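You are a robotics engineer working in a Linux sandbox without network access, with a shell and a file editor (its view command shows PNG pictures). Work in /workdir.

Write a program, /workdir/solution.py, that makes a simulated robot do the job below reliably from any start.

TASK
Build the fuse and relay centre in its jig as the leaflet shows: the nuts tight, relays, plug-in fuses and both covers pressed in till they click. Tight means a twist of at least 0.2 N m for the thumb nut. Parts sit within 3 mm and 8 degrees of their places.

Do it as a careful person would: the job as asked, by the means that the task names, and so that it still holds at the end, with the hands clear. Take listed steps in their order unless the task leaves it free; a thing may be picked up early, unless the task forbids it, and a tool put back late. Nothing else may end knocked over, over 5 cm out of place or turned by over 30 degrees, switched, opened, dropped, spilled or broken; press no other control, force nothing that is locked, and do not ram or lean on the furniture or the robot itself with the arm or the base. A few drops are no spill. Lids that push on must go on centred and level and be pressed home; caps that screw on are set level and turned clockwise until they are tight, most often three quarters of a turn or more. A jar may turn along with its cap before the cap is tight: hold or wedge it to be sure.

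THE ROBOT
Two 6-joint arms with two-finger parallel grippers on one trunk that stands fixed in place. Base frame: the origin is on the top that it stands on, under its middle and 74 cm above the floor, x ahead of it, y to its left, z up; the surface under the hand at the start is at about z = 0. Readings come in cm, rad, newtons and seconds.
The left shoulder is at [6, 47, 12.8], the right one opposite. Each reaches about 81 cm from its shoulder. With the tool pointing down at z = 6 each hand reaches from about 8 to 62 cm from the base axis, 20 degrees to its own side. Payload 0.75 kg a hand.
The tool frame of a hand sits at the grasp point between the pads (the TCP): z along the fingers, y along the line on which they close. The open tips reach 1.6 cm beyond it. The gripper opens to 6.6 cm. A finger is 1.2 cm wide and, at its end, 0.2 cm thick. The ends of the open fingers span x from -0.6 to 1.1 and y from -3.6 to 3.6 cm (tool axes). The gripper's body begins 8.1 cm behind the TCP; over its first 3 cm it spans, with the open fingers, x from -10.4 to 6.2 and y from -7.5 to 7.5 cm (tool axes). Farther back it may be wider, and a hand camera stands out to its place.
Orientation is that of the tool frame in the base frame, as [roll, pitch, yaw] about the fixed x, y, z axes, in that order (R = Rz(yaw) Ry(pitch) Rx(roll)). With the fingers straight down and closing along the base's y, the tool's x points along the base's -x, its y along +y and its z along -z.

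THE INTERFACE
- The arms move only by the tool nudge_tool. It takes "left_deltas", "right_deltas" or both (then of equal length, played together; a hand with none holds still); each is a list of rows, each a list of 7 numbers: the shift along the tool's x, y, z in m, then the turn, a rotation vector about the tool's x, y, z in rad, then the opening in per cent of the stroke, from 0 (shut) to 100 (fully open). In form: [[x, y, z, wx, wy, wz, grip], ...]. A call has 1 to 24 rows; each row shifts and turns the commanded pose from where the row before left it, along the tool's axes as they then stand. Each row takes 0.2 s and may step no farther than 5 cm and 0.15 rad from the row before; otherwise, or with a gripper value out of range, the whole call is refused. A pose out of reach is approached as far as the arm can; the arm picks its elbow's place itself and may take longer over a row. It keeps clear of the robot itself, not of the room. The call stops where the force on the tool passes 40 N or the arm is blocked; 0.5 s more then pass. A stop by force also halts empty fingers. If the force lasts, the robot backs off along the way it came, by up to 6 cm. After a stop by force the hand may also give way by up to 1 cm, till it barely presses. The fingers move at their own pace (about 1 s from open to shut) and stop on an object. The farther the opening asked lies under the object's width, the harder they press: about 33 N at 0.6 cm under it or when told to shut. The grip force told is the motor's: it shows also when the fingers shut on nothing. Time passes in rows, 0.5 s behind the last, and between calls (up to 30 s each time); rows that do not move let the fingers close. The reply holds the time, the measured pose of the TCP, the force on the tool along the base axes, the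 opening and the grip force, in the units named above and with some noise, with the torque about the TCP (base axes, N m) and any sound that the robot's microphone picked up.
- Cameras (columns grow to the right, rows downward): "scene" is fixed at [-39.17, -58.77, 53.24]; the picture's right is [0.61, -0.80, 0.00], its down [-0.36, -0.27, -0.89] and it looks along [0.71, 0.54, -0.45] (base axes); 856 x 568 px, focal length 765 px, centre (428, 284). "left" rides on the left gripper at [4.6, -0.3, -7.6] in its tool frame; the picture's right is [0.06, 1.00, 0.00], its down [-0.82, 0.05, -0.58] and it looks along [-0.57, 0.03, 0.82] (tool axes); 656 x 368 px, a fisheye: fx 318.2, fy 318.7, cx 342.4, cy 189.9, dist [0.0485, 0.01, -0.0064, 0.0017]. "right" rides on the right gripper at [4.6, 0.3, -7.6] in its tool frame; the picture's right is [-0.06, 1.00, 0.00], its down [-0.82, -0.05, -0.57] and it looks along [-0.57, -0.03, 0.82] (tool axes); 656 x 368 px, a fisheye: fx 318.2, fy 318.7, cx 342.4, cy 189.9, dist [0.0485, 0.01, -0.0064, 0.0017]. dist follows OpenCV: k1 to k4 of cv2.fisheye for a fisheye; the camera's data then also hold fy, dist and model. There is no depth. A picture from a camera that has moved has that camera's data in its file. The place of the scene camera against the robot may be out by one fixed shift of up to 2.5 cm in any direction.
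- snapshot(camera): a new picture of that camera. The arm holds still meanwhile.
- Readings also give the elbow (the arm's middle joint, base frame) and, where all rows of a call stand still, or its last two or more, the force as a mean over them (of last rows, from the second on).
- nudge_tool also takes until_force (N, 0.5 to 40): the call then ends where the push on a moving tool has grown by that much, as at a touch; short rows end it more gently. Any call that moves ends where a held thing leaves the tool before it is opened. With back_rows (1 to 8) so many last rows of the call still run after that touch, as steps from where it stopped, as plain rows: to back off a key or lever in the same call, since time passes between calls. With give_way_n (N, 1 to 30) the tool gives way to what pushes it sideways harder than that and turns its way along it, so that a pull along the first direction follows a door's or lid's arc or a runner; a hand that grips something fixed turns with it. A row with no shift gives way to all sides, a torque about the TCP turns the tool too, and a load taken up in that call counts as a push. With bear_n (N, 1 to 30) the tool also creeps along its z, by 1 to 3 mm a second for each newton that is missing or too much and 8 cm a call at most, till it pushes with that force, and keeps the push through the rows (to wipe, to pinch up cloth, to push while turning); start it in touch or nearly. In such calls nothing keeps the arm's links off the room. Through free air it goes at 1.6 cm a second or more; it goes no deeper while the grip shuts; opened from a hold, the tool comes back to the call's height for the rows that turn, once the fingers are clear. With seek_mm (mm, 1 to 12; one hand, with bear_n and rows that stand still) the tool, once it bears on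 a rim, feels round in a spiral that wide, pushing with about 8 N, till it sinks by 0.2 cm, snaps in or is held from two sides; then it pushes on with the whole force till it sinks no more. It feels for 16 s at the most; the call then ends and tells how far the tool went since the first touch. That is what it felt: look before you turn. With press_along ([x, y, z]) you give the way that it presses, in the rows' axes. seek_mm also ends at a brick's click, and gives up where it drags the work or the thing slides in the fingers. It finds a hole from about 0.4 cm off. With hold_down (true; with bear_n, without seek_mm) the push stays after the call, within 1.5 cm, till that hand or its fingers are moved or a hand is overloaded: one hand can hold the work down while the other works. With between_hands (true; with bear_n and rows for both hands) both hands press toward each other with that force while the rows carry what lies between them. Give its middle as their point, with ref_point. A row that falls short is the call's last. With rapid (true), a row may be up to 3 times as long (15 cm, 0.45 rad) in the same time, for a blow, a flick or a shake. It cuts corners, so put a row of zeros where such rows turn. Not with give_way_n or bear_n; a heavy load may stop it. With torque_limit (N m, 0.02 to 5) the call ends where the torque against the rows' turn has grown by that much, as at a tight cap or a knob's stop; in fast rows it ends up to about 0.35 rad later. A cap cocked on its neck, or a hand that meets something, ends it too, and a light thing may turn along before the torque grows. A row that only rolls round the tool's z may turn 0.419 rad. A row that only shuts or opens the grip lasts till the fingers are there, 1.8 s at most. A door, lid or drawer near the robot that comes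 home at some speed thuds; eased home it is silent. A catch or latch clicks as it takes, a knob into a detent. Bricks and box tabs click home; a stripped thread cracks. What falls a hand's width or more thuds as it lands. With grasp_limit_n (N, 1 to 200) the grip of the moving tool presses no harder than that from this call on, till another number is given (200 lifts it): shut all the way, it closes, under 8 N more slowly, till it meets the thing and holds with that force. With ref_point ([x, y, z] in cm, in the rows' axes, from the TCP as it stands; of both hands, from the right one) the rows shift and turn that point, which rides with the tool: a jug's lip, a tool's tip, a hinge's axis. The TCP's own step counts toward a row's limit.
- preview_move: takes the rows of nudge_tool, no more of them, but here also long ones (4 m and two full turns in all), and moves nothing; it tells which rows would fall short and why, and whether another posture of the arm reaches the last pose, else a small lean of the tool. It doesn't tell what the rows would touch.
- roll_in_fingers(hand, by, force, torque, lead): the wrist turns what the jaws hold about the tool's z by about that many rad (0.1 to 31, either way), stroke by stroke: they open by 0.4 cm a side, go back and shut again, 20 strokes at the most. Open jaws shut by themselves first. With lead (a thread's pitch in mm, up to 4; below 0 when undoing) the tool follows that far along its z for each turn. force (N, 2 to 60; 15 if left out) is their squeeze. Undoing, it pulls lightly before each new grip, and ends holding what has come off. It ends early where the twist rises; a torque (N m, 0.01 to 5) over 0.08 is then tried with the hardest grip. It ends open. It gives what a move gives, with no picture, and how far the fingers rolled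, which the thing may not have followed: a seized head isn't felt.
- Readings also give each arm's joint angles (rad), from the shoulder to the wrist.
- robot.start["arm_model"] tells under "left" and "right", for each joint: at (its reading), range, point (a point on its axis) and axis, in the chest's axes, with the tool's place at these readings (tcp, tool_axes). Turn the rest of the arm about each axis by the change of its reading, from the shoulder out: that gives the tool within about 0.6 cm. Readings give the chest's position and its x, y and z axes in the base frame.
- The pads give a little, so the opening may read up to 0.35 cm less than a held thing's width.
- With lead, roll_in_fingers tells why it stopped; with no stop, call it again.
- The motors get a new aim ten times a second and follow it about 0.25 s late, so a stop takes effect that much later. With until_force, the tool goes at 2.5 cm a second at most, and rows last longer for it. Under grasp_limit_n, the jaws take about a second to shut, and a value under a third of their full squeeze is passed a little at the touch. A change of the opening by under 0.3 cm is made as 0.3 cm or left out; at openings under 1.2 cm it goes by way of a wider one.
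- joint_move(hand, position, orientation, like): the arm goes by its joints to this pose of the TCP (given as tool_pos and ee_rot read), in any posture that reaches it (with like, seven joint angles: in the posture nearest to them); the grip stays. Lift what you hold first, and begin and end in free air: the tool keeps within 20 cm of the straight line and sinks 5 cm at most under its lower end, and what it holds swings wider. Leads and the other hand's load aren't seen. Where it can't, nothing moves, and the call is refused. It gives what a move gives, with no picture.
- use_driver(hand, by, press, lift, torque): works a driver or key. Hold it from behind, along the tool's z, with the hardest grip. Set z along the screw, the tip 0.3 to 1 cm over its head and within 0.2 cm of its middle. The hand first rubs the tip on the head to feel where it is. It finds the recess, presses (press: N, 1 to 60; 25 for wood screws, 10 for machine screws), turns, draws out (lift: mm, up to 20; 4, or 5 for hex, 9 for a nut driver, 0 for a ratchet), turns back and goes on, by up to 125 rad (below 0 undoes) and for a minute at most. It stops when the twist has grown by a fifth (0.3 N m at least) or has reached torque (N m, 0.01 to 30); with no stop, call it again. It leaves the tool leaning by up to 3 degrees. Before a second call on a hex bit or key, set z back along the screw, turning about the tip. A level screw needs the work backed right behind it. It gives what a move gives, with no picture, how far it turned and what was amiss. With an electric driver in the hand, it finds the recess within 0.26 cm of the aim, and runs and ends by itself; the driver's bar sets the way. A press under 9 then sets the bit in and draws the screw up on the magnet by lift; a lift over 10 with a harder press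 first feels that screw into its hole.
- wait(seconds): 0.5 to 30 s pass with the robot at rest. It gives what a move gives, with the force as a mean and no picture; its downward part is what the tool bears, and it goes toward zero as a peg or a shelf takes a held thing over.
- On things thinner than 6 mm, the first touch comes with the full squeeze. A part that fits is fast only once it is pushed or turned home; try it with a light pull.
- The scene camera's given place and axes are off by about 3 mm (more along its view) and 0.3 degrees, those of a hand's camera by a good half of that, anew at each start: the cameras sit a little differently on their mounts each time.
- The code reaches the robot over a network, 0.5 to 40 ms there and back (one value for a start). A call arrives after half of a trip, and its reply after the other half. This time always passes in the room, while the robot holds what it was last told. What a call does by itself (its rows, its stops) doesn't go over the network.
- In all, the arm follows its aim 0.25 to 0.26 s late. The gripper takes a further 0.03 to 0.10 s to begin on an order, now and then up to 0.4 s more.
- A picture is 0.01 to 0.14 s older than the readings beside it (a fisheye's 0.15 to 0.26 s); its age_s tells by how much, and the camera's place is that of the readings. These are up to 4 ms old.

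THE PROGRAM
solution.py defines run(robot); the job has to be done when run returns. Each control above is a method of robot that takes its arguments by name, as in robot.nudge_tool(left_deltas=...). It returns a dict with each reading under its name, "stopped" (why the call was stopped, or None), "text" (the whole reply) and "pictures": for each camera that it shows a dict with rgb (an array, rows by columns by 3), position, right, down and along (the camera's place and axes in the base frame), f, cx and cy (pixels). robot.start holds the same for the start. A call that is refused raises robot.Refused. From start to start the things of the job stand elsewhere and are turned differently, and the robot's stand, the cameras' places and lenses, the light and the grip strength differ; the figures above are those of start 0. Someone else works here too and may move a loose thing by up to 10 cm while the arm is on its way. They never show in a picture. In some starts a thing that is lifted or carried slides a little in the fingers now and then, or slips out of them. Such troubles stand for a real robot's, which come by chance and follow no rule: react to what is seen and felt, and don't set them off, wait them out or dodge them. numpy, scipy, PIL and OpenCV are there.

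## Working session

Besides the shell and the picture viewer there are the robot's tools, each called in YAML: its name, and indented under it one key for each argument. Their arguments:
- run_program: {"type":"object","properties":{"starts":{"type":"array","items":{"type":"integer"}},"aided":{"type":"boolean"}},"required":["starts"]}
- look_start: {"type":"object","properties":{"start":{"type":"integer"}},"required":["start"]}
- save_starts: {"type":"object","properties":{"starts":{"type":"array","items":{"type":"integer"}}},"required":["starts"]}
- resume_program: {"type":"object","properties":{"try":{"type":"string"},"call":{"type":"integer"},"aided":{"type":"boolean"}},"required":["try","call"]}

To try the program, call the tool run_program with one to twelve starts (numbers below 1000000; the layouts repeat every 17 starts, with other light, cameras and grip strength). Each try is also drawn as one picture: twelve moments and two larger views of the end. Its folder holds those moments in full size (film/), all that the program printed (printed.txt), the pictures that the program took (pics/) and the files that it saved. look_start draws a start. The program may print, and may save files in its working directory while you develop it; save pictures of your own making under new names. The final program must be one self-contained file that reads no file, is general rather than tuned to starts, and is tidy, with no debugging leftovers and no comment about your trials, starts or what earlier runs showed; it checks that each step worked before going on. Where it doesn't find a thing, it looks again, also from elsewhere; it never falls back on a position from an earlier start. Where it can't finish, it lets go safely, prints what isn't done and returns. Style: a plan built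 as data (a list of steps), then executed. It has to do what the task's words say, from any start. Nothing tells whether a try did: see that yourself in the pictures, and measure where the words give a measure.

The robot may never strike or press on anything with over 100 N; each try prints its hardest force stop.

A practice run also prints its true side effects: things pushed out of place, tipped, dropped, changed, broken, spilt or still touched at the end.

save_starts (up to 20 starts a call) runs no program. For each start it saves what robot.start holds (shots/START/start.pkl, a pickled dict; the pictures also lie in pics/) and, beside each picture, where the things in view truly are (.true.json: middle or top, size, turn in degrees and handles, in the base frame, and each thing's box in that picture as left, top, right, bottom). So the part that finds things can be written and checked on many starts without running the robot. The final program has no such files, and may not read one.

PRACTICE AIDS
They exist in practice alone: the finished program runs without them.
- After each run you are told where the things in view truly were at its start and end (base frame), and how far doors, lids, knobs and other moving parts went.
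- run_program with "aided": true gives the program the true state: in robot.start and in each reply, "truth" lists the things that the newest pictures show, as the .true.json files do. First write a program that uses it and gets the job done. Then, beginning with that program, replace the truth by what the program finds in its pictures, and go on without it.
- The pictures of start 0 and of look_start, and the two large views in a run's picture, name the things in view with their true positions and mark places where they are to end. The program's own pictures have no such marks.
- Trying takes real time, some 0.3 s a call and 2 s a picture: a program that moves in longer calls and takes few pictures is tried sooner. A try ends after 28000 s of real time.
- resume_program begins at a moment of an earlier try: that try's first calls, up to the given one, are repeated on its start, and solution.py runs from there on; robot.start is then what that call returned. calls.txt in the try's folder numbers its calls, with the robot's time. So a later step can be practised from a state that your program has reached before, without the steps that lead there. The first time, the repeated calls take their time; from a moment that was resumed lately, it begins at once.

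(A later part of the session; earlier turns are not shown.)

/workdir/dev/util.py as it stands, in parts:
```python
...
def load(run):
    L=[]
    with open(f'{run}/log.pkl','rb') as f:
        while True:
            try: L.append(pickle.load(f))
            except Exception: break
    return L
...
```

```bash
cd /workdir; cat src/50_arm.py src/70_bench.py src/72_startup.py src/74_stock.py
```

```text
# ---------------------------------------------------------------- moving an arm

FULL_OPENING = 6.6
# How much torque a joint gives for each radian that it is kept from its aim, in N cm.
JOINT_STIFFNESS = 34000.0
# Turning a joint back through its slack costs more accuracy than it gains, unless it is off by more than this.
LEAST_REVERSAL = np.array([1.0, 2.5, 2.0, 2.0, 2.0, 3.0]) / 1000
# The robot keeps each hand out of a dome round its arm's base: its radius, and the height from which it narrows.
KEEP_OUT, DOME_FOOT = 12.8, 4.4


class Trouble(Exception):
    """A step did not work; the bench is looked over and the step is tried again."""


class Stopped(Trouble):
    """The robot ended a move early."""


class Arm:
    """One arm with its camera.

    The joints sag and stick, so each is aimed past its goal by its slack, and they read wrong by
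    offsets that calibrate() finds. All poses that go in or come out are true ones.
    """

    def __init__(self, robot, hand, sounds):
        self.robot, self.hand, self.sounds = robot, hand, sounds
        self.side = 1 if hand == "left" else -1
        self.read_kin = Kinematics(robot.start["arm_model"][hand], np.array(robot.start["chest position"]))
        self.kin = copy.copy(self.read_kin)
        self.offsets = np.zeros(6)
        self.read(robot.start)
        self.read_mount = inv(self.kin.forward(self.q)) @ View(robot.start["pictures"][hand]).read_pose
        self.mount = self.finger_mount = self.read_mount
        self.grip = FULL_OPENING
        self.lose_aim()
        self.held = self.hold = self.in_hand = self.as_taken = None

    def read(self, reply):
        """Takes over a reply; the joint readings are coarse, so they are made to agree with the tool's position."""
        rough = self.kin.from_reading(reply[self.hand + "_joint angles"])
        gap = reply[self.hand + "_tool_pos"] - self.read_kin.forward(rough)[:3, 3]
        self.q = rough + np.linalg.lstsq(self.read_kin.jacobian(rough)[:3], gap, rcond=0.03)[0]
        self.opening = reply[self.hand + "_grip_width"]
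        self.force = np.array(reply[self.hand + "_ft_force"])
        self.torque = np.array(reply[self.hand + "_ft_torque"])
        self.sounds += [line for line in reply.get("text", "").splitlines() if line.startswith("heard")]
        self.reply = reply

    @property
    def joints(self):
        return self.q + self.offsets

    @property
    def tool(self):
        return self.kin.forward(self.joints)

    def reach(self, pose):
        """Joint angles for a pose, or None unless the arm has room to move there."""
        q = self.kin.inverse(pose)
        if q is not None and self.kin.margin(q) > 0.15 and q[2] > 0.55 and 0.35 < q[4] < 2.05:
            return q
        return None

    def off_base(self, q, opening):
        """How far the hand is outside the dome round the base."""
        if q[2] < 1.9:
            return math.inf
        x, y, z = (apply(self.kin.forward(q - self.offsets), hand_points(opening)) - (*self.kin.shoulder[:2], DOME_FOOT)).T
        return float(np.sqrt(x * x + y * y + np.maximum(z, 0.0) ** 2).min()) - KEEP_OUT

    @staticmethod
    def effort(q):
        """How awkward a posture is: the arm stretched, the wrist straight or folded, the forearm rolled."""
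        return 3 * max(0.0, 0.9 - q[2]) + max(0.0, 0.7 - q[4]) + 2 * max(0.0, q[4] - 1.85) + 0.15 * abs(q[3]) + 0.05 * abs(q[5])

    def slack(self, q):
        """How far each joint sags from its aim, and how far to either side of that it sticks."""
        frames = self.kin.frames(q)
        reach = math.hypot(*(frames[4][:2, 3] - self.kin.shoulder[:2]))
        sag = np.array([0.0, 0.65 * reach - 6.0, 5.0, 0.0, 0.0, 0.0])
        stick = np.array([2.0, 0.22 * reach + 8.5, 9.0, 4.5, 6.5, 4.0])
        return sag / 1000 + self.bias, stick / 1000

    def nudge(self, steps, **options):
        """Plays steps of the tool, each a shift and a turn in its own axes."""
        percent = float(np.clip(self.grip / FULL_OPENING * 100, 0, 100))
        rows = [[*(np.array(step[:3]) / 100).tolist(), *map(float, step[3:]), percent] for step in steps]
        for first in range(0, len(rows), 24):
            self.read(self.robot.nudge_tool(**{self.hand + "_deltas": rows[first:first + 24]}, **options))
            if self.reply["stopped"] or "out of reach" in self.reply["text"]:
                self.lose_aim()
                raise Stopped(self.reply["stopped"] or "the arm fell short")

    def drive(self, aims, rests=0, **options):
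        """Takes the motors' aims through a list of joint angles."""
        steps, pending = [], list(aims)[::-1]
        while pending:
            step = to_twist(inv(self.kin.forward(self.aim)) @ self.kin.forward(pending[-1]))
            count = math.ceil(max(norm(step[:3]) / 4.5, norm(step[3:]) / 0.145))
            if count > 1:
                pending += list(np.linspace(pending[-1], self.aim, count + 1)[1:-1])
            else:
                steps.append(step)
                self.aim = pending.pop()
        self.nudge(steps + [np.zeros(6)] * rests, **options)

    def follow(self, path, free=True, **options):
        """Takes the joints through a list of angles. In free air, what they end off by is learnt for the next move."""
        start = here = self.joints
        aims, driven = [self.aim], np.zeros(6, bool)
        for goal in path:
            moving = np.abs(goal - here) > np.where((goal - here) * self.sides < 0, LEAST_REVERSAL, 6e-4)
            self.sides, driven = np.where(moving, np.sign(goal - here), self.sides), driven | moving
            sag, stick = self.slack(goal - self.offsets)
            aims.append(np.where(driven, goal - self.offsets - sag + self.sides * stick, aims[-1]))
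            here = np.where(moving, goal, here)
        self.drive(aims[1:], **options)
        if free:
            moved = (self.joints - start) * np.sign(here - start) > 0.003
            self.bias += np.where(moved, 0.7, 0.4 * driven) * np.clip(self.joints - path[-1], -0.02, 0.02)

    def lose_aim(self):
        """Guesses the aim after a call in which the robot chose it."""
        self.bias, self.sides = np.zeros(6), np.zeros(6)
        self.aim, self.aim_known = self.q - self.slack(self.q)[0], False

    def aim_anew(self):
        """Gives the arm a known aim again, where it stands."""
        self.lose_aim()
        pose = self.read_kin.forward(self.aim)
        self.read(self.robot.joint_move(hand=self.hand, position=pose[:3, 3].tolist(), like=self.kin.to_reading(self.aim),
                                        orientation=Rotation.from_matrix(pose[:3, :3]).as_euler("xyz").tolist()))
        self.aim_known = True

    def move(self, goal, step=3.0, **options):
        """Moves the tool straight to a pose."""
        path, origin = [self.joints], self.tool
        gap = to_twist(inv(origin) @ goal)
        count = int(max(norm(gap[:3]) / step, norm(gap[3:]) / 0.12)) + 1
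        for share in np.arange(1, count + 1) / count:
            q = self.kin.inverse(origin @ from_twist(gap * share), path[-1])
            if q is None or self.kin.margin(q) < 0.02 or np.abs(q - path[-1]).max() > 0.6:
                raise Trouble("the arm cannot go straight there")
            path.append(q)
        self.follow(path[1:], **options)

    def lower(self, goal, heights, free=True):
        """Comes down toward a pose step by step, so that each joint keeps to one side of its slack."""
        for height in heights:
            self.move(raised(goal, height), 1.5, free=free)
            if free and self.miss(goal)[2] < -height - 0.5:
                self.bias = np.zeros(6)
                raise Trouble("something is in the way")

    def rise(self, height):
        """Goes straight up or down, or by the shoulder alone where the arm is too far stretched for that."""
        if not self.aim_known:
            self.aim_anew()
        q = self.kin.inverse(raised(self.tool, height), self.joints)
        if q is None or q[2] < 0.4 or self.kin.margin(q) < 0.03 or abs(q[4]) < 0.2:
            self.follow([self.joints + (0, height / self.kin.jacobian(self.joints)[2, 1], 0, 0, 0, 0)], free=False)
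        else:
            self.move(raised(self.tool, height), 1.5, free=False)

    def hang(self, position):
        """Aims the joints at the middle of their slack for this place of the tool, so that it goes along with a thing."""
        q = self.kin.inverse(make_pose(self.tool, position), self.joints) - self.offsets
        self.drive([np.append((q - self.slack(q)[0])[:5], self.aim[5])])

    def roll(self, angle, **options):
        count = int(abs(angle) / 0.4) + 1
        self.aim = self.aim + (0, 0, 0, 0, 0, angle)
        self.nudge([(0, 0, 0, 0, 0, angle / count)] * count, **options)

    def bear_down(self, touching, force):
        """Pushes down with about this force, by aiming the shoulder and the elbow on from where they were at the touch."""
        levers = -self.kin.jacobian(self.joints)[2] * (0, 1, 0.6, 0, 0, 0)
        self.drive([touching + levers * force / JOINT_STIFFNESS], rests=1)

    def feel_for_hole(self, force, radius):
        down = (self.tool[:3, :3].T @ -UP).tolist()
        with contextlib.suppress(Stopped):
            self.nudge([np.zeros(6)] * 12, bear_n=force, seek_mm=10 * radius, press_along=down)
        self.aim_anew()

    def swing(self, start, goal):
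        """Joint angles along the way on which all joints turn evenly."""
        coarse = [self.kin.forward(q) for q in np.linspace(start, goal, 9)]
        gaps = [to_twist(inv(a) @ b) for a, b in zip(coarse, coarse[1:])]
        count = int(8 * max(max(norm(gap[:3]) / 4.0, norm(gap[3:]) / 0.135) for gap in gaps)) + 1
        return list(np.linspace(start, goal, count + 1)[1:])

    def miss(self, goal, point=TIP):
        """How far a point of the tool still has to go."""
        return apply(goal, point) - apply(self.tool, point)

        self.grip = opening
        self.nudge([np.zeros(6)])

    def look(self):
        self.read(self.robot.wait(seconds=0.5))
        view = View(self.robot.snapshot(camera=self.hand)["pictures"][self.hand])
        view.q, view.opening = self.q, self.opening
        self.place(view)
        return view

    def place(self, view):
        """Gives a view its true pose and blanks out the fingers."""
        view.tool = self.kin.forward(view.q + self.offsets)
        view.pose = view.tool @ self.mount
        seen_tool = view.pose @ inv(self.finger_mount)
        fingers = [solid.moved(seen_tool) for solid in finger_solids(view.opening, 0.1)]
        view.free = view.in_lens & (1 - view.cover(fingers))


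def viewpoint(point, distance, yaw, tilt):
    """The tool's pose that has a point in the camera's clear view, beyond the fingertips."""
    pose = tool_down((0, 0, 0), yaw, tilt)
    pose[:3, 3] = np.asarray(point) - apply(pose, np.array([4.6, 0.0, -7.6]) + distance * unit([-0.36, 0.0, 0.93]))
    return pose
# ---------------------------------------------------------------- the bench and the ways over it

class Bench:
    """What stands on the table, and how an arm gets about among it."""

    def __init__(self, robot):
        self.robot, self.sounds = robot, []
        self.arms = {hand: Arm(robot, hand, self.sounds) for hand in ("left", "right")}
        self.box = None
        self.parts, self.false_spots, self.setbacks = [], [], []
        self.fixtures = [Thing(POLE, np.eye(4))]
        self.fixtures += [Thing(ARM_BASE, shift(*arm.kin.shoulder[:2])) for arm in self.arms.values()]
        self.unknown = [Thing(FAR_SIDE, np.eye(4))]

    @property
    def heard_click(self):
        """Whether anything has clicked since the last part was brought to the box."""
        return any("snap" in sound or "click" in sound for sound in self.sounds)

    def things(self, *but):
        but += tuple(arm.held for arm in self.arms.values())
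        return [thing for thing in [self.box, *self.fixtures, *self.unknown, *self.parts] if thing and thing not in but]

    def hiders(self, point, *but):
        """What may stand between a camera and this point."""
        return [thing.bodies for thing in self.things(*but) if thing.shape.opaque and thing.near(point, 8 + thing.shape.high[2])]

    def loose(self, kind):
        return [part for part in self.parts if part.kind is kind and not part.fitted]

    def setbacks_at(self, tool):
        """How often taking or laying down has failed with the hand about like this."""
        return sum(norm(tool[:3, 3] - other[:3, 3]) < 1.2 and np.trace(tool[:3, :3].T @ other[:3, :3]) > 2.85 for other in self.setbacks)

    @contextlib.contextmanager
    def trying(self, tool):
        self.setbacks.append(tool)
        yield
        self.setbacks.pop()

    def room(self, arm, q, opening, things, loaded=False):
        """How much room the hand and the forearm have to spare: among things, and over the table."""
        frames = arm.kin.frames(q)
        points, margins = hand_points(opening), HAND_MARGINS
        if loaded:
            load = apply(arm.in_hand, arm.held.kind.points)
            points, margins = np.vstack([points, load]), np.concatenate([margins, np.full(len(load), 0.15)])
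        points = np.vstack([apply(frames[-1], points), np.linspace(frames[2][:3, 3], frames[4][:3, 3], 9)])
        margins = np.concatenate([margins, np.full(9, 4.5)])
        return min(clearance(things, points, margins), arm.off_base(q, opening)), float(np.min(points[:, 2] - margins))

    def way(self, arm, goal):
        """The lowest way to these joint angles that keeps clear of everything, or else the roomiest."""
        things, start = self.things(), arm.joints
        opening = arm.opening if arm.held else max(arm.opening, arm.grip)

        def room(q):
            return min(self.room(arm, q, opening, things, bool(arm.held)))

        def lifted(q, angle):
            return q - (0.0, min(angle, max(0.0, q[1] + 1.0)), 0.0, 0.0, 0.0, 0.0)

        def unfolded(q, angle):
            return q - (0.0, 0.3 * angle, angle, 0.0, -min(angle, max(0.0, 1.9 - q[4])), 0.0)

        def tucked(q):
            return np.array([q[0], -0.3, 1.6, q[3], q[4], q[5]])

        ways = [[start, goal]]
        for angle in (0.07, 0.15, 0.25, 0.4, 0.6):
            ends = [[lifted(q, angle), *([unfolded(q, 1.5 * angle)] if q[2] > 2.0 else [])] for q in (start, goal)]
            ways += [[start, a, b, goal] for a in ends[0] for b in ends[1]]
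        ways += [[start, by(start, 0.2), tucked(start), tucked(goal), by(goal, 0.2), goal] for by in (lifted, unfolded)]
        first, last = room(start), room(goal)
        least, best = 2.4, None
        for stops in ways:
            path = [q for a, b in zip(stops, stops[1:]) for q in arm.swing(a, b)]
            probes = [q for a, b in zip([start] + path, path) for q in ((a + b) / 2, b)]
            tips = np.array([arm.kin.forward(q)[:3, 3] for q in [start] + probes])
            gone = np.cumsum(np.linalg.norm(np.diff(tips, axis=0), axis=1) + 0.2)
            wanted = np.minimum(np.minimum(first + 0.15 * gone, last + 0.15 * (gone[-1] - gone)) - 0.4, 2.5)
            short = 0.0
            for q, want in zip(probes, wanted):
                spare = room(q)
                short = max(short, want - spare, 9.0 * (spare < min(first, last, 0.0) - 0.3))
                if short > least - 0.2:
                    break
            else:
                least, best = short, path
            if least < 0.2:
                break
        if best is None:
            raise Trouble("no free way")
        return best

    def travel(self, arm, pose):
        goal = arm.kin.inverse(pose)
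        if goal is None:
            raise Trouble("out of reach")
        for other in self.arms.values():
            if other is not arm and other.tool[1, 3] * other.side < 45 and pose[1, 3] * arm.side < 45:
                self.park(other)
        if not arm.aim_known:
            arm.aim_anew()
        if not arm.held and arm.grip < arm.opening - 0.5 and arm.off_base(goal, arm.opening) < 3:
            arm.set_grip(arm.grip)
        arm.follow(self.way(arm, goal))

    def park(self, arm):
        self.travel(arm, tool_down((28.0, 52.0 * arm.side, 24.0)))
# ---------------------------------------------------------------- getting ready

# Places to look from, for the left arm: the point, its distance, and the tool's yaw and tilt in degrees.
BOX_VIEWS = [((31, 2, 3), 33, 20, -5), ((31, 6, 3), 22, 60, -22), ((31, 10, 3), 21, 0, -22), ((31, 6, 3), 21, -10, 15),
             ((31, 6, 3), 21, -80, 10), ((31, 6, 3), 21, -150, -40), ((31, 6, 3), 22, 130, -40)]

TABLE_VIEWS = [((8, 20, 0), 36, 120, -35), ((32, 38, 0), 36, 120, -35), ((62, 38, 0), 36, 120, -35),
               ((62, 44, 0), 36, 150, -35), ((50, 50, 0), 36, -90, -21), ((44, 26, 0), 36, -90, -21),
               ((32, 26, 0), 36, -120, -21), ((26, 44, 0), 36, -120, -35), ((14, 8, 0), 36, -150, -35)]


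def unfold(bench):
    """Draws both hands back from the leaflet and parks them."""
    for arm in bench.arms.values():
        arm.aim_anew()
        arm.move(make_pose(arm.tool, (26.0, arm.tool[1, 3] + 3 * arm.side, 26.0)))
        bench.park(arm)


def look_round(bench, arm, places):
    views = []
    for (x, y, z), distance, yaw, tilt in places:
        point = np.array([x, y * arm.side, z])
        pose = viewpoint(point, distance, heading(point - arm.kin.shoulder) + arm.side * yaw * DEG, tilt * DEG)
        if arm.reach(pose) is not None:
            bench.travel(arm, pose)
            views.append(arm.look())
    return views


def calibrate_arms(bench):
    """Looks at the box from all round with each hand; gives the pictures."""
    sightings, views, box = [], {}, None
    for arm in bench.arms.values():
        views[arm] = look_round(bench, arm, BOX_VIEWS)
        find_fingers(arm, views[arm])
        for view in views[arm]:
            arm.place(view)
            fit = search_box(view)
            if fit.score > 0.55 and fit.seen > 150:
                sightings.append((arm, view.q, inv(view.pose) @ fit.pose))
                box = fit.pose
        if sum(sighting[0] is arm for sighting in sightings) < 3:
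            raise Trouble("the box was not found")
    box, _ = calibrate(sightings, box)
    bench.box = Thing(BOX, box)
    for arm in views:
        for view in views[arm]:
            arm.place(view)
    return sum(views.values(), [])
# ---------------------------------------------------------------- taking stock of the parts

def best_views(bench, views, point, count=3):
    """The pictures that show a point best, from different sides."""
    around, hiders = point + np.c_[circle(0, 0, 1.3, 8), np.full(8, 0.4)], bench.hiders(point)
    merits, chosen = {}, []
    for view in views:
        eye = view.pose[:3, 3]
        clear = view.shows(view.project(around)) & ~np.any([bodies.hide(around, eye) for bodies in hiders] + [np.zeros(8, bool)], 0)
        if clear.sum() > 3:
            merits[view] = clear.mean() ** 2 * max(0.05, view.steepness(point)) / norm(eye - point)
    while merits and len(chosen) < count:
        chosen.append(max(merits, key=merits.get))
        merits = {view: merit * min(1.0, 0.4 + 1.5 * angle_between(view.pose[:3, 3] - point, chosen[-1].pose[:3, 3] - point))
                  for view, merit in merits.items() if view is not chosen[-1]}
    return chosen


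def take_stock(bench, views, kinds, region=TABLE):
    """Adds the small parts of these kinds that the pictures show and that are not yet on the list.

    Plain grey comes last, since white passes for it too; where two kinds claim a place, the better fit has it.
    """
    claims = {}
    for merit, kind, place in sorted(spots(views, kinds, bench.things(), region), key=lambda spot: spot[1].paint == "plain"):
        lacking = NEEDED[kind] - sum(part.kind is kind for part in bench.parts)
        alike = [part for part in claims if part.kind is kind]
        if merit < 0.3 or sum(claims[part][0] > merit for part in alike) >= lacking or any(norm(part.core - place) < 1.8 for part in alike):
            continue
        if any(kind is other and norm(place - where) < 1.5 for other, where in bench.false_spots):
            continue
        fit = recognise(best_views(bench, views, place), kind, place, bench.things())
        part, strength = Part(kind, fit.pose, fit.score), merit * fit.worth ** 2
        rivals = [other for other in claims if other.holds(part.core)]
        if all(claims[other][1] < strength for other in rivals):
            claims = {other: claim for other, claim in claims.items() if other not in rivals}
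            claims[part] = merit * min(1.0, fit.score / 0.45) ** 2, strength
    for part in sorted(claims, key=claims.get, reverse=True):
        if claims[part][0] > 0.12 and sum(other.kind is part.kind for other in bench.parts) < NEEDED[part.kind]:
            if not any(other.holds(part.core) for other in bench.parts):
                bench.parts.append(part)
                log("  stock", part.kind.name, part.core.round(1), "merit %.2f score %.2f" % (claims[part][0], part.score))  # DEV


def find_covers(bench, views):
    for kind in COVERS:
        if not any(part.kind is kind for part in bench.parts):
            fit = find_standing(views, kind.shape, kind.shape.solids, bench.things(), range(0, 180, 5))
            if fit.score > 0.12:
                bench.parts.append(Part(kind, fit.pose, fit.score))
            log("  stock", kind.name, fit.pose[:3, 3].round(1), "score %.2f" % fit.score)  # DEV


def survey(bench, views=()):
    """Looks the whole table over and lists the loose parts anew; the first time, also what else stands there."""
    views = list(views)
    for arm in sorted(bench.arms.values(), key=lambda arm: arm.tool[1, 3] * arm.side):
        views += look_round(bench, arm, TABLE_VIEWS if bench.unknown else BOX_VIEWS[:3] + TABLE_VIEWS)
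    if bench.unknown:
        bench.unknown = []
        for shape, yaws in ((POCKET_TRAY, range(-90, 90, 3)), (PEG_TRAY, range(-90, 90, 3)), (LEAFLET, range(-40, 41, 2))):
            bench.fixtures.append(Thing(shape, find_standing(views, shape, shape.solids[:1], bench.things(), yaws).pose))
    bench.parts = [part for part in bench.parts if part.fitted]
    find_covers(bench, views)
    take_stock(bench, views, [kind for kind in NEEDED if kind not in COVERS])


def view_places(bench, arm, point, distance, *but):
    """Poses from which the camera sees a point: (pose, direction toward the camera, cost)."""
    things, hiders, places = bench.things(), bench.hiders(point, *but), []
    around = point + np.c_[circle(0, 0, 1.2, 8), np.full(8, 0.3)]
    for tilt in (-35, -21, -5, 10, 25):
        for yaw in range(-150, 151, 30):
            pose = viewpoint(point, distance, heading(point - arm.kin.shoulder) + yaw * DEG, tilt * DEG)
            q = arm.reach(pose)
            if q is not None and min(bench.room(arm, q, FULL_OPENING, things)) > 1.0:
                eye = (pose @ arm.mount)[:3, 3]
                hidden = np.any([bodies.hide(around, eye) for bodies in hiders] + [np.zeros(8, bool)], axis=0).mean()
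                places.append((pose, unit(eye - point), arm.effort(q) + 3 * hidden + 0.15 * abs(q[5] - arm.q[5])))
    return places


def look_closely(bench, arm, point, distance, earlier, *but):
    """A picture of a point from straight above, or else from a side that the earlier ones did not show."""
    def cost(place):
        apart = [angle_between(place[1], view.pose[:3, 3] - point) for view in earlier]
        return place[2] + (3 * max(0.0, 0.85 - min(apart)) if apart else 2 * angle_between(place[1], UP))

    arm.grip = FULL_OPENING
    for farther in (0, 5, 12):
        places = view_places(bench, arm, point, distance + farther, *but)
        if len(places) > 3:
            break
    if not places:
        raise Trouble("it cannot be seen from anywhere")
    bench.travel(arm, min(places, key=cost)[0])
    return arm.look()


def nearest_arm(bench, point, preferred, reach=64):
    """The preferred arm, unless the point lies far on the other's side."""
    return preferred if norm(point[:2] - preferred.kin.shoulder[:2]) < reach else bench.arms["left" if point[1] > 0 else "right"]


def square_about(point, half):
    return (point[0] - half, point[0] + half), (point[1] - half, point[1] + half)


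def refit_neighbours(bench, views, part):
    for thing in bench.things(part, bench.box):
        if thing.near(part.core, 7) and thing.shape not in (POLE, ARM_BASE) and not getattr(thing, "fitted", False):
            hiders = bench.hiders(part.core, thing)
            fit = fit_shape(views, thing.shape, thing.pose, thing.pose, (0.4, 0.4, 0.1, 0.01, 0.01, 0.03), (9, 5, 3, 2), hiders)
            if fit.score > 0.35 and fit.seen > 25:
                thing.pose = fit.pose


def examine(bench, arm, part):
    """Finds from close by how a part lies; tells whether it is still there."""
    kind, views, fit = part.kind, [], None
    arm, distance = nearest_arm(bench, part.core, arm), 10 + 2 * kind.shape.radius
    while len(views) < 4:
        views.append(look_closely(bench, arm, part.core, distance, views, part))
        if len(views) < 2:
            continue
        things = bench.things(part)
        if kind in COVERS:
            fit = refit(views, kind, part.pose, bench.hiders(part.core, part), (0.5, 0.5, 0.2, 0.01, 0.01, 0.05), (0.8, 0.4, 0.2, 0.1))
            fit.doubt = 0.0
        else:
            near = spots(views, [kind], things, square_about(part.core, 4.5))
            near = [place for merit, _, place in near if merit > 0.25 and norm((place - part.core)[:2]) < 2.2]
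            if not near and len(views) > 2:
                return False
            fit = recognise(views, kind, near[0] if near else part.core, things)
        log("  examine", kind.name, len(views), apply(fit.pose, kind.core).round(2), "up", fit.pose[2, :3].round(2), "score %.2f doubt %.2f odd %.2f" % (fit.score, fit.doubt, oddness(kind, fit.pose, things)))  # DEV
        if fit.score > kind.clear_score * (1.0, 0.85, 0.6)[len(views) - 2] and fit.doubt < (0.72, 0.85, 1.1)[len(views) - 2]:
            part.pose, part.score, part.known = fit.pose, fit.score, True
            refit_neighbours(bench, views, part)
            return True
    return False


def search(bench, arm, kind, point):
    """Looks for a part round where it was lost."""
    arm, views = nearest_arm(bench, point, arm), []
    for _ in range(3):
        views.append(look_closely(bench, arm, point * (1, 1, 0) + UP, 32, views))
    if kind in COVERS:
        find_covers(bench, views)
    else:
        take_stock(bench, views, [kind], square_about(point, 16))
```

```bash
cd /workdir; cat src/62_find.py src/63_spot.py src/65_recognise.py; cat exp/dev.py exp/rec.py exp/skip.py dev/build.py
```

```text
# ---------------------------------------------------------------- finding things on the table

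TABLE = (-3.0, 72.0), (-58.0, 58.0)


def level_slopes(views, grid, paint):
    """Where a paint rises sharply on a level grid, along x and y, as most pictures have it."""
    total, count = np.zeros(grid.shape[:2] + (2,), np.float32), np.zeros(grid.shape[:2], np.float32)
    for view in views:
        pixels = view.project(grid)
        known = cv2.erode(view.shows(pixels).astype(np.float32), np.ones((5, 5))) * (view.steepness(grid) > 0.4)
        amount = cv2.GaussianBlur(np.log(sample(view.image, pixels) + 8) @ np.float32(PROBES[paint]), (0, 0), 0.8)
        slope = np.stack(np.gradient(amount), -1)
        total += slope * (known / (np.linalg.norm(slope, axis=-1) + 0.06))[..., None]
        count += known
    total /= count[..., None] + 1.0
    return total - cv2.GaussianBlur(total, (0, 0), 3.0)


def search_outlines(views, solids, yaws, region, things):
    """The likeliest poses on the table for a thing, by the level, centred rectangles on top of its solids."""
    step, fields = 0.3, []
    for solid in solids:
        corner = solid.corners.max(0)
        grid = level_grid(*region, corner[2], step)
        fields.append((level_slopes(views, grid, solid.paint), corner[:2]))
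    floor = (grid * (1, 1, 0) + 0.2 * UP)[::3, ::3]
    taken = np.min([thing.bodies.distance(floor.reshape(-1, 3)) for thing in things], axis=0).reshape(floor.shape[:2]) < 0.7
    free = 1 - cv2.resize(np.float32(taken), grid.shape[1::-1])
    matches = []
    for yaw in yaws:
        match = np.zeros(grid.shape[:2], np.float32)
        for slopes, half in fields:
            reach = int(norm(half) / step) + 3
            around = apply(rot_z(-yaw), level_grid((-reach, reach + 1), (-reach, reach + 1), 0.0, 1.0) * step)
            inside = np.clip(np.min(half - np.abs(around[..., :2]), -1) / (1.5 * step), -1, 1)
            for k, kernel in enumerate(np.gradient(inside / half.sum())):
                match += cv2.filter2D(slopes[..., k] * free, -1, np.float32(kernel), borderType=cv2.BORDER_CONSTANT)
        place = np.unravel_index(np.argmax(match * free), match.shape)
        matches.append((match[place] * step / 8, shift(*grid[place][:2]) @ rot_z(yaw)))
    return sorted(matches, key=lambda match: -match[0])


def find_standing(views, shape, solids, things, yaws):
    """The best fit of a large thing that stands level on the table."""
    floor = shift(z=-shape.low[2])
    fits = []
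    for _, pose in search_outlines(views, [solid.moved(floor) for solid in solids], np.array(yaws) * DEG, TABLE, things)[:2]:
        near = [view for view in views if view.steepness(pose[:3, 3]) > 0.45]
        hiders = [thing.bodies for thing in things if thing.shape.opaque]
        for turn in (0.0, math.pi) if len(shape.solids) + shape.is_mark.sum() > 2 else (0.0,):
            start = pose @ rot_z(turn) @ floor
            fits.append(fit_shape(near, shape, start, start, (0.5, 0.5, 0.02, 0.002, 0.002, 0.05), (6, 3, 2), hiders))
    return max(fits, key=lambda fit: fit.score)
# Each paint's colour, as the logarithms of red over green and of green over blue.
HUES = {"red": (1.55, 0.1), "yellow": (0.2, 1.75), "orange": (0.76, 1.2), "copper": (0.67, 0.63),
        "green": (-1.12, 0.8), "blue": (-0.8, -0.73), "purple": (0.6, -0.95)}
# Each grey paint: the logarithm of its brightness against the table's, how far that may be off,
# how much lighter it is than a ring round it, and that ring's radius.
GREYS = {"dark": (-1.6, 0.9, -0.7, 2.5), "plain": (0.05, 0.5, 0.15, 1.7), "bright": (0.4, 0.5, 0.4, 1.7)}
LEVELS = (0.6, 1.4, 2.2, 3.1, 4.2, 5.2)


@functools.lru_cache(40)
def table_brightness(view):
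    pixels = view.project(level_grid(*TABLE, 0.0, 2.0).reshape(-1, 3))
    return float(np.percentile(np.append(sample(view.grey, pixels[view.shows(pixels)]), 120.0), 60))


def tones(view, pixels):
    """At each pixel, the logarithms of red over green, of green over blue and of its brightness over the table's."""
    red, green, blue = np.moveaxis(np.log(sample(view.image, pixels) + 8), -1, 0)
    return red - green, green - blue, (red + green + blue) / 3 - math.log(table_brightness(view) + 8)


def likeness(paint, first, second, level):
    """How much such tones look like a colour (0 to 1); for the grey paints, how bright they are."""
    if paint in GREYS:
        return level + np.maximum(np.abs(first), np.abs(second)) * (1.0 if paint == "dark" else -1.5)
    a, b = (part / math.hypot(*HUES[paint]) ** 2 for part in HUES[paint])
    along, across = a * first + b * second, b * first - a * second
    return np.clip(4 * along - 1.6, 0, 1) * np.clip(1.8 - 9 * np.abs(across), 0, 1) * np.clip(5 - 3 * along, 0, 1)


def stand_out(paint, middle, ring):
    """How well a spot stands out in a paint, from the likeness in its middle and on a ring round it."""
    if paint in HUES:
        return middle
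    level, leeway, contrast, _ = GREYS[paint]
    lighter = np.clip((middle - np.array(list(ring))) / contrast, -1, 1).mean(0)
    return np.clip(lighter, 0, 1) ** 2 * np.clip(2 - 2 * np.abs(middle - level) / leeway, 0, 1)


def ring_for(paint):
    return circle(0, 0, GREYS[paint][3] if paint in GREYS else 1.7, 12)


def agreement(views, paint, place, things):
    """How well a spot stands out in those pictures in which nothing hides it."""
    points = place + np.c_[np.vstack([circle(0, 0, 0.55, 6), ring_for(paint)]), np.zeros(18)]
    hiders = [thing.bodies for thing in things if thing.shape.opaque and thing.near(place, 25)]
    merits = []
    for view in views:
        pixels = view.project(points)
        if view.steepness(place) > 0.5 and view.shows(pixels[:6]).all():
            if not any(bodies.hide(points[:6], view.pose[:3, 3]).any() for bodies in hiders):
                values = likeness(paint, *tones(view, pixels))
                merits.append(stand_out(paint, values[:6].mean(), values[6:]))
    return float(sum(merits) / (len(merits) + 0.5))


def spots(views, kinds, things, region=TABLE):
    """Places where the pictures agree on something small in a kind's paint: (how well, kind, place), the best first."""
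    step = 0.4
    grids = np.stack([level_grid(*region, level, step) for level in LEVELS])
    room = np.stack([cv2.resize(np.min([[thing.bodies.distance(row) for row in grid[::2, ::2]] for thing in things], axis=0),
                                grid.shape[1::-1]) for grid in grids])
    total, count = np.zeros((len(kinds),) + room.shape, np.float32), np.zeros(room.shape, np.float32)
    for view in views:
        for level, grid in enumerate(grids):
            pixels = view.project(grid)
            weight, seen = view.shows(pixels) & (view.steepness(grid) > 0.5), tones(view, pixels)
            count[level] += weight
            for kind, own in zip(kinds, total):
                values = likeness(kind.paint, *seen)
                ring = (np.roll(values, offset, (0, 1)) for offset in np.round(ring_for(kind.paint) / step).astype(int))
                own[level] += weight * stand_out(kind.paint, cv2.GaussianBlur(values, (0, 0), 0.5 / step), ring)
    found = []
    for kind, own in zip(kinds, total):
        merit = ndimage.gaussian_filter(own / (count + 0.7), 0.5) * (room > 0.27 * np.min(kind.shape.high - kind.shape.low))
        peaks = (merit == ndimage.maximum_filter(merit, 7)) & (merit > 0.1)
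        for place in grids[peaks][np.argsort(-merit[peaks])[:8]]:
            found.append((agreement(views, kind.paint, place, things), kind, place))
    return sorted(found, key=lambda spot: -spot[0])
# ---------------------------------------------------------------- telling how a part lies

LEVEL, LEANING = (0.5, 0.5, 0.4, 0.01, 0.01, 0.2), (0.4, 0.4, 0.4, 0.2, 0.2, 0.2)


def reaches_for(views, point, lengths):
    """Lengths at a point, as numbers of pixels."""
    scale = np.mean([view.focal[0] / norm(view.pose[:3, 3] - point) for view in views])
    return [max(2.0, round(2 * length * scale) / 2) for length in lengths]


def refit(views, kind, pose, hiders, spread=LEANING, lengths=(0.35, 0.2, 0.12, 0.08)):
    core = apply(pose, kind.core)
    return fit_shape(views, kind.shape, pose, shift(*core), spread, reaches_for(views, core, lengths), hiders)


def turn_between(kind, a, b):
    """The angle between two poses of a part, but for the turns that leave it the same."""
    traces = [np.trace(a[:3, :3].T @ b[:3, :3] @ turn[:3, :3]) for turn in kind.turns]
    return math.acos(float(np.clip((max(traces) - 1) / 2, -1, 1)))


def leans(kind, pose):
    """How far a part leans from each of its ways to lie on a level top."""
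    up = pose[2, :3] if len(kind.turns) <= 2 else np.array([math.hypot(*pose[2, :2]), 0.0, pose[2, 2]])
    return [min(angle_between(rest[2, :3] * sign, up) for sign in ((1, 1, 1), (-1, -1, 1))) for rest in kind.rests]


def oddness(kind, pose, things):
    """How far a part would have to reach into things, or to hover, to lie like this."""
    points = apply(pose, kind.points)
    if pose[2, 2] > 0.98 and any(norm(apply(inv(thing.pose), pose[:3, 3])[:2] - hole) < 0.6 for thing in things for hole in thing.shape.holes):
        return 0.0
    beside, below = clearance(things, points), float(points[:, 2].min())
    odd = max(0.0, -min(beside, below) - 0.15) + max(0.0, min(beside, below) - 0.25)
    return odd + (min(0.5, max(0.0, beside - 0.35)) if min(leans(kind, pose)) > 8 * DEG else 0.0)


def aligned(views, kind, pose, hiders):
    """The pictures, each shifted by the little that makes it agree with the others about a part."""
    shifted = [copy.copy(view) for view in views]
    for view in shifted:
        fit = refit([view], kind, pose, hiders, (0.12, 0.12, 0.03, 0.002, 0.002, 0.01), (0.25, 0.12))
        view.pose = pose @ inv(fit.pose) @ view.pose
    return shifted


def recognise(pictures, kind, core, things):
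    """The best fit of a kind of part about a place; its doubt is how well another way of lying fits, from 0 to 1."""
    things = [thing for thing in things if thing.near(core, 12)]
    hiders, views = [thing.bodies for thing in things if thing.shape.opaque], pictures

    def judged(fit):
        fit.worth = fit.seen * max(0.01, fit.score - 0.15) * math.exp(-0.5 * min(1.0, oddness(kind, fit.pose, things)))
        return fit

    def refined(poses, spread, count):
        rough = [judged(refit(views[:3], kind, pose, hiders, spread, (0.5, 0.25))) for pose in poses]
        chosen = []
        for fit in sorted(rough, key=lambda fit: -fit.worth):
            if len(chosen) < count and not any(turn_between(kind, fit.pose, other) < 15 * DEG for other in chosen):
                chosen.append(fit.pose)
        return [judged(refit(views, kind, pose, hiders)) for pose in chosen]

    def variants(pose):
        middle = shift(*apply(pose, kind.core))
        tipped = [middle @ rot_z(yaw * DEG) @ rot_x(0.4) @ rot_z(-yaw * DEG) @ inv(middle) @ pose for yaw in range(0, 360, 60)]
        turned = [pose @ shift(*kind.core) @ turn @ shift(*-kind.core) for turn in QUARTER_TURNS]
        return tipped + turned + [pose @ shift(*offset) for offset in 0.8 * np.vstack([np.eye(3), -np.eye(3)])]

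    seeds = [shift(*core) @ rot_z(yaw * DEG) @ rest @ shift(*-kind.core) for rest in kind.rests
             for yaw in np.arange(0, 360 / len(kind.turns) if abs(rest[2, 2]) > 0.99 else 360, 20)]
    fits = refined(seeds, LEVEL, 6)
    if max(fit.score for fit in fits) < 0.45:
        fits += refined([seed @ shift(*kind.core) @ tip @ shift(*-kind.core) for seed in seeds[:18]
                         for tip in (rot_y(0.45), rot_y(-0.45), rot_z(0.45), rot_z(-0.45))], LEANING, 5)
    for _ in range(3):
        best = max(fits, key=lambda fit: fit.worth)
        views = aligned(pictures, kind, best.pose, hiders)
        best = judged(refit(views, kind, best.pose, hiders, lengths=(0.12, 0.08)))
        fits = [best] + refined(variants(best.pose), LEANING, 5)
        if max(fit.worth for fit in fits) <= 1.03 * best.worth:
            break
    best = max(fits, key=lambda fit: fit.worth)
    best.doubt = max([fit.worth / (best.worth + 1e-6) for fit in fits if turn_between(kind, fit.pose, best.pose) > 30 * DEG] + [0.0])
    return best
import re, io, glob, json
np.set_printoptions(precision=3,suppress=True,linewidth=200)
_R=[None]; SKIP=[]
def log(*a):
    r=_R[0]; line=' '.join(str(x) for x in a); r.txt.write('%4d %s\n'%(r.n,line)); r.txt.flush()
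    if 'TROUBLE' in line: r.nt=r.__dict__.get('nt',0)+1
def _names():
    G=globals(); N={}
    for n,v in G.items():
        if isinstance(v,(Kind,Shape)) or isinstance(v,type) and v.__module__==__name__: N[id(v)]=('g',n)
        if isinstance(v,Kind):
            N[id(v.shape)]=('s',n)
            for i,g in enumerate(v.grips): N[id(g)]=('grip',n,i)
    return N
class _P(pickle.Pickler):
    def persistent_id(s,o): return ('robot',) if isinstance(o,Rec) else ('hold',) if isinstance(o,Hold) else s.N.get(id(o))
class _U(pickle.Unpickler):
    def persistent_load(s,k):
        G=globals()
        return _R[0] if k[0]=='robot' else None if k[0]=='hold' else G[k[1]] if k[0]=='g' else G[k[1]].shape if k[0]=='s' else G[k[1]].grips[k[2]]
def _key(rep): return '%.1f_%.2f_%.2f_%.2f'%(rep['time'],rep['left_tool_pos'][0],rep['right_tool_pos'][1],rep['right_tool_pos'][0])
def checkpoint(bench,done,step):
    r=bench.robot; rep=r.wait(seconds=0.5)
    for a in bench.arms.values(): a.read(rep); a.reply=None
    os.makedirs('ck',exist_ok=True)
    with open(f'ck/{r.n}.pk','wb') as f:
        p=_P(f); p.N=_names(); p.dump((bench,done,r.n))
    open('/workdir/data/ck_index.txt','a').write(f'{_key(rep)} {os.path.abspath(f"ck/{r.n}.pk")}\n')
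    log('CKPT',step.name if step else 'end','t=%.0f cpu=%.0f real=%.0f'%(rep['time'],time.process_time(),time.time()-r.t0))
def resumed(r):
    if r.start['time']<1: return Bench(r),{}
    idx=[l.split() for l in open('/workdir/data/ck_index.txt')]; k=np.array([float(x) for x in _key(r.start).split('_')])
    path=min(idx[::-1],key=lambda e: np.abs((np.array([float(x) for x in e[0].split('_')])-k)*[.1,1,1,1]).sum())[1]
    bench,done,r.n=_U(open(path,'rb')).load(); log('resumed',path)
    class S0: start=pickle.load(open('/workdir/shots/0/start.pkl','rb'))
    upgrade(bench,S0)
    for a in bench.arms.values(): a.read(r.start)
    return bench,done
def upgrade(bench,r):
    fresh=Bench(r)
    for h,a in bench.arms.items(): a.__dict__={**vars(fresh.arms[h]),**vars(a)}
    bench.sounds=[]
    for a in bench.arms.values(): a.sounds=bench.sounds
    for p in bench.parts: p.__dict__={**vars(Part(p.kind,p.pose)),**vars(p)}
    bench.__dict__={**vars(fresh),**vars(bench)}
    return bench
def skipped(step): return any(re.search(s,step.name) for s in SKIP)
_run=run
def run(robot):
    _R[0]=r=Rec(robot,True); r.txt=open('log.txt','w')
    try: _run(r)
    finally: print('END troubles',r.__dict__.get('nt',0),'t=%.0f calls=%d cpu=%.0f real=%.0f'%(r.last['time'],r.n,time.process_time(),time.time()-r.t0))
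import pickle, time, os, sys
class Rec:
    """dev wrapper: logs each call and reply (pictures as jpg/png refs)"""
    def __init__(s, robot, keep=False):
        s.r=robot; s.Refused=robot.Refused; s.start=s.start0=s.last=robot.start; s.n=0; s.keep=keep
        s.f=open('log.pkl','wb'); s.dump('start',{},robot.start,0); s.t0=time.time()
    def dump(s,name,kw,rep,dt):
        rep=dict(rep); pics={}
        for c,p in rep.get('pictures',{}).items():
            p=dict(p); rgb=p.pop('rgb')
            if s.keep or name=='start':
                os.makedirs('im',exist_ok=True)
                p['file']=f'im/{s.n:04d}_{c}.png'; cv2.imwrite(p['file'],rgb[:,:,::-1],[cv2.IMWRITE_PNG_COMPRESSION,1])
            pics[c]=p
        rep['pictures']=pics
        pickle.dump((s.n,name,kw,rep,dt),s.f); s.f.flush()
    def note(s,what,**kw):
        pickle.dump((s.n,'note:'+what,kw,{},0),s.f); s.f.flush()
    def __getattr__(s,name):
        def call(**kw):
            t=time.time()
            try: rep=getattr(s.r,name)(**kw)
            except s.Refused as e:
                s.n+=1; s.dump(name,kw,{'refused':str(e)},time.time()-t); raise
            s.n+=1; s.last=rep if 'time' in rep else s.last; s.dump(name,kw,rep,time.time()-t)
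            return rep
        return call
SKIP=['busbar','strip','nut','fuse']
"""python3 dev/build.py [final | exp/a.py ...]: lines ending in '# DEV' are dropped from the final build"""
import sys,glob
parts=sorted(glob.glob('/workdir/src/*.py'))
src='\n\n'.join(open(p).read().rstrip('\n')+'\n' for p in parts)
clean=''.join(l for l in src.splitlines(True) if not l.rstrip().endswith('# DEV'))
open('/workdir/dev/sol.py','w').write(src+'\n\ndef log(*a): pass\n')
src=src.replace('bench, done = Bench(robot), {}','bench, done = resumed(robot)')
txt=clean if sys.argv[1:]==['final'] else src+''.join('\n\n'+open(e).read() for e in sys.argv[1:])
open('/workdir/solution.py','w').write(txt)
compile(txt,'solution.py','exec'); print(len(txt.splitlines()),'lines')

import dis,builtins,types
G={'__name__':'chk'}; exec(compile(txt,'solution.py','exec'),G); used=set()
def walk(c):
    for i in dis.get_instructions(c):
        if i.opname in('LOAD_GLOBAL','LOAD_NAME'):
            used.add(i.argval)
            if i.opname=='LOAD_GLOBAL' and i.argval not in G and not hasattr(builtins,i.argval): print('UNDEFINED',i.argval,'in',c.co_name)
    for k in c.co_consts:
        if isinstance(k,types.CodeType): walk(k)
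walk(compile(txt,'solution.py','exec'))
if sys.argv[1:]==['final']: print('unused:',[n for n in G if n not in used and not n.startswith('__') and n!='run'])
```

```bash
cd /workdir; ls shots | tr '\n' ' '; python3 - <<'E'
import json,glob
f=sorted(glob.glob('shots/3/pics/*.true.json'))[0]; d=json.load(open(f)); print(f, type(d)); L=d if isinstance(d,list) else d.get('things',d)
print(json.dumps(L[0])[:700]); print(json.dumps(L[1])[:700])
E
cat dev/tr.py dev/live.py tmp/w4.py; ls dev exp
```

```text
0 1 10 11 12 13 14 15 16 17 18 19 2 3 4 5 6 7 8 9 shots/3/pics/000_left.true.json <class 'dict'>
{"name": "copper busbar", "centre": [26.1, 40.2, 1.5], "size": [2.0, 7.2, 1.4], "yaw": 147.0, "tilt": 0, "foot_top_z": [0.8, 2.2], "box": [481, 6, 528, 54]}
{"name": "strip fuse", "centre": [18.4, 30.0, 0.7], "size": [6.9, 1.8, 1.4], "yaw": -97.0, "tilt": 0, "foot_top_z": [0.0, 1.4], "box": [394, -63, 459, -34]}
"""python3 dev/tr.py RUN n0 n1 [name]: replies with truth near the busier tool"""
import sys,glob,re; sys.path.insert(0,'/workdir/dev')
from util import *
run=sorted(glob.glob(f'/workdir/runs/{sys.argv[1]}*'))[0]; h='right'
for n,name,kw,rep,dt in load(run):
    if 'left_deltas' in kw or kw.get('hand')=='left' or kw.get('camera')=='left': h='left'
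    if 'right_deltas' in kw or kw.get('hand')=='right' or kw.get('camera')=='right': h='right'
    if int(sys.argv[2])<=n<=int(sys.argv[3]) and 'left_tool_pos' in rep:
        p=np.array(rep[h+'_tool_pos']); T=[t for t in rep.get('truth') or [] if 'centre' in t and (len(sys.argv)<5 or sys.argv[4] in t['name'])]
        t=min(T,key=lambda t:np.linalg.norm(np.array(t['centre'])-p),default=None)
        snd=' | '.join(l[:110] for l in rep['text'].splitlines() if not re.match(r'(left_|right_|chest|time|left joints|right joints|stops so far)',l))
        print(n,name[:5],len(kw.get(h+'_deltas',[])),p,np.array(rep[h+'_ft_force']),rep[h+'_grip_width'],t and (t['name'][:5],t['centre'],t['yaw'],t['tilt']),snd)
"""helpers: a run's bench at a checkpoint, and its views by call number"""
import sys,glob,io; sys.path.insert(0,'/workdir/dev')
from util import *
import sol; from sol import *
G=vars(sol); exec(open('/workdir/exp/rec.py').read(),G); G['run']=None; exec(open('/workdir/exp/dev.py').read(),G); G['log']=lambda *a: print(*a)
def rundir(r): return r if r.startswith('/') else sorted(glob.glob(f'/workdir/runs/{r}*'))[0]
class S0: start=pickle.load(open('/workdir/shots/0/start.pkl','rb'))
def bench_at(r,n):
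    d=rundir(r); k=max(int(f.split('/')[-1][:-3]) for f in glob.glob(d+'/ck/*.pk') if int(f.split('/')[-1][:-3])<=n)
    return G['upgrade'](G['_U'](open(f'{d}/ck/{k}.pk','rb')).load()[0],S0)
_L={}
def view(r,b,n0):
    d=rundir(r)
    if d not in _L: _L[d]=load(d)
    last=None; out=None
    for n,name,kw,rep,dt in _L[d]:
        if n>n0: break
        if 'left_tool_pos' in rep: last=rep
        if name=='snapshot': out=(n,kw['camera'],rep,last)
    n,h,rep,last=out; a=b.arms[h]
    class Rb:
        def wait(s,seconds): return last
        def snapshot(s,camera): return {'pictures':{h:pic(d,n,h,rep['pictures'][h])}}
    a.robot=Rb(); v=a.look(); v.truth=rep.get('truth'); v.n=n; v.arm=a; return v
def flip(im): return im[::-1,::-1].copy()
import sys; sys.path.insert(0,'dev')
from live import *
b=bench_at('036_start13',200); a=b.arms['left']; p=b.loose(STRIP_150)[0]; th=b.things(p); goal=b.box.pose@PLAN[1].place; k=p.kind
for yaw in (172,90,40):
  for t in (-8,-5,0,5,8):
    p.pose=k.lying(rot_x((90+t)*DEG),13.5,13.5,yaw*DEG); T=best_takes(b,a,p,th); m=plan_move(b,p,goal,a,th)
    print(yaw,t,p.pose[2,:3].round(2),len(T),sorted({(g.width,round(math.atan2(g.pose[2,0],-g.pose[2,2])/DEG)) for g in T}),m and round(m.cost,1))
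dev:
aims.py
armfit.py
ba.py
ba0.py
babox.py
babox2.py
bacover.py
baparts.py
build.py
clean.py
ctl.py
ed.py
evrec.py
gfit.py
heard.py
live.py
mkclose.py
mont.py
mos.py
mosaic.py
replay.py
rerun.py
seats.py
show.py
showrec.py
slides.py
sol.py
state.py
tcal.py
tilts.py
tplan.py
tplan2.py
tr.py
util.py

exp:
collect1.py
collect2.py
collect3.py
collect4.py
common.py
dev.py
fix.py
prev.py
probe.py
rec.py
skill1.py
skill2.py
skill3.py
skill4.py
skill5.py
skill6.py
skip.py
sysid.py
sysid2.py
```

```bash
cd /workdir; python3 - <<'E'
import json,glob,collections
for s in range(17):
    T={}
    for f in sorted(glob.glob(f'shots/{s}/pics/*.true.json')):
        d=json.load(open(f)); L=d if isinstance(d,list) else d.get('things',list(d.values())[0])
        for t in L:
            if 'centre' in t: T[(t['name'],tuple(t['centre']))]=t
    print(s,' '.join('%s:%d@%.1f'%({'copper busbar':'B','strip fuse':'S'}.get(t['name'],t['name'][:1]),t['tilt'],t['foot_top_z'][0]) for t in T.values() if t['name'] in('copper busbar','strip fuse') or 'nut' in t['name'] or (t['tilt'] not in (90,89,91))))
E
```

```text
0 B:17@0.5 S:0@0.0 S:0@0.0 p:62@-0.5 t:0@0.8 t:0@0.0 t:0@0.0
1 B:10@-0.1 S:0@0.8 S:0@0.0 p:112@0.0 m:65@-0.4 t:0@0.0 t:61@-0.9 t:0@0.0
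2 B:0@0.8 S:0@0.0 S:0@0.8 p:102@0.0 p:9@-0.1 t:0@0.0 t:0@0.0 t:61@-0.7
3 B:0@0.8 S:0@0.0 S:6@-0.2 t:61@-0.9 t:0@0.0 t:0@0.0
4 B:0@0.0 S:0@0.0 S:0@0.0 t:0@0.0 t:0@0.8 t:0@0.0
5 B:0@0.0 S:8@0.5 S:0@0.0 p:103@0.0 t:0@0.0 t:0@0.0 t:0@0.0
6 B:9@-0.1 S:7@0.6 S:31@0.0 p:88@0.0 p:97@0.0 t:0@0.0 t:0@0.8 t:0@0.0
7 B:17@0.1 S:0@0.0 S:0@0.0 p:94@0.0 t:0@0.0 t:0@0.0 t:0@0.8
8 B:0@0.0 S:0@0.0 S:0@0.0 t:0@0.0 t:0@0.8 t:0@0.0
9 B:0@0.8 S:0@0.0 S:6@0.6 m:98@0.0 p:100@0.0 t:0@0.0 t:0@0.0 t:0@0.0
10 B:0@0.0 S:0@0.0 S:0@0.0 t:0@0.8 t:0@0.0 t:0@0.0
11 B:0@0.0 S:0@0.0 S:6@-0.2 p:66@-0.5 p:99@0.0 t:0@0.8 t:0@0.0 t:0@0.0
12 B:0@0.0 S:0@0.0 S:24@-0.2 t:90@-0.3 t:0@0.0 t:0@0.0
13 B:0@0.0 S:93@0.0 S:0@0.0 p:2@0.9 p:98@0.0 t:0@0.0 t:0@0.0 t:0@0.0
14 B:0@0.0 S:0@0.0 S:0@0.0 t:0@0.0 t:0@0.0 t:0@0.0
15 B:0@0.0 S:0@0.0 S:0@0.8 p:85@-0.1 t:0@0.0 t:90@-0.3 t:0@0.0
16 B:0@0.0 S:0@0.0 S:0@0.8 t:0@0.0 t:0@0.0 t:0@0.0
```

```bash
cd /workdir; grep -E "CKPT|TROUBLE|STOPPED|push " runs/036_start13/log.txt | cut -c1-130 | head -50; cat dev/ed.py
```

```text
 110 CKPT busbar t=179 cpu=29 real=222
 152 CKPT 150 A strip fuse t=218 cpu=31 real=272
 161   push 150 A strip fuse [0.2 1.5 0. ]
 182   push 150 A strip fuse [0.  1.5 0. ]
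 203   push 150 A strip fuse [-0.2  1.5  0. ]
 224   push 150 A strip fuse [-0.4  1.4  0. ]
 246   push 150 A strip fuse [-0.4  1.5  0. ]
 264   push 150 A strip fuse [-0.4  1.4  0. ]
 276   TROUBLE 150 A strip fuse there is no way to take it
 353 CKPT 100 A strip fuse t=462 cpu=53 real=556
 401 CKPT thumb nut 1, far row t=526 cpu=56 real=632
 492 CKPT thumb nut 1, near row t=648 cpu=58 real=788
 585 CKPT thumb nut 2, far row t=776 cpu=59 real=982
 675 CKPT thumb nut 2, near row t=898 cpu=61 real=1179
 776 CKPT power relay, far row t=1040 cpu=63 real=1432
 836 CKPT power relay, near row t=1117 cpu=65 real=1581
 922 CKPT micro relay, far row t=1228 cpu=70 real=1765
1025 CKPT micro relay, near row t=1362 cpu=78 real=1984
1113 CKPT 20 A fuse, far row t=1474 cpu=82 real=2176
1125   TROUBLE 20 A fuse, far row the arm fell short
1139   TROUBLE 20 A fuse, far row the arm fell short
1148   push 20 A fuse [-0.7  3.9  0. ]
1154   TROUBLE 20 A fuse, far row the arm fell short
1163   push 20 A fuse [-0.7  3.9  0. ]
1260 CKPT 30 A fuse, near row t=1647 cpu=93 real=2398
1292   TROUBLE 30 A fuse, near row it is no longer where it was
1306   TROUBLE 30 A fuse, near row something is in the way
1375 CKPT 40 A fuse, far row t=1808 cpu=111 real=2598
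1546   TROUBLE 40 A fuse, far row it was not found
1701   TROUBLE 40 A fuse, far row it was not found
1856   TROUBLE 40 A fuse, far row it was not found
2011   TROUBLE 40 A fuse, far row it was not found
2166   TROUBLE 40 A fuse, far row it was not found
2321   TROUBLE 40 A fuse, far row it was not found
2476   TROUBLE 40 A fuse, far row it was not found
2631   TROUBLE 40 A fuse, far row it was not found
2786   TROUBLE 40 A fuse, far row it was not found
2941   TROUBLE 40 A fuse, far row it was not found
3096   TROUBLE 40 A fuse, far row it was not found
3251   TROUBLE 40 A fuse, far row it was not found
3406   TROUBLE 40 A fuse, far row it was not found
3561   TROUBLE 40 A fuse, far row it was not found
3561 STOPPED 40 A fuse, far row: it was not found
3562 CKPT end t=5061 cpu=427 real=5200
import re
def sub(f,a,b,n=1):
    f='/workdir/src/'+f if '/' not in f else f
    s=open(f).read(); assert s.count(a)>=1,(f,a); open(f,'w').write(s.replace(a,b,n))
def func(f,name,new,indent=''):
    """replace a whole def"""
    f='/workdir/src/'+f; s=open(f).read()
    m=re.search(rf'^{indent}def {name}\(.*?(?=^{indent}[^\s]|\Z)' if not indent else rf'^{indent}def {name}\(.*?(?=^{indent}[^\s]|^[^\s]|\Z)',s,re.S|re.M); assert m,name
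    tail=re.search(r'\n*\Z',m.group(0)).group(0)
    open(f,'w').write(s[:m.start()]+(new.strip('\n')+tail if new else '')+s[m.end():])
```

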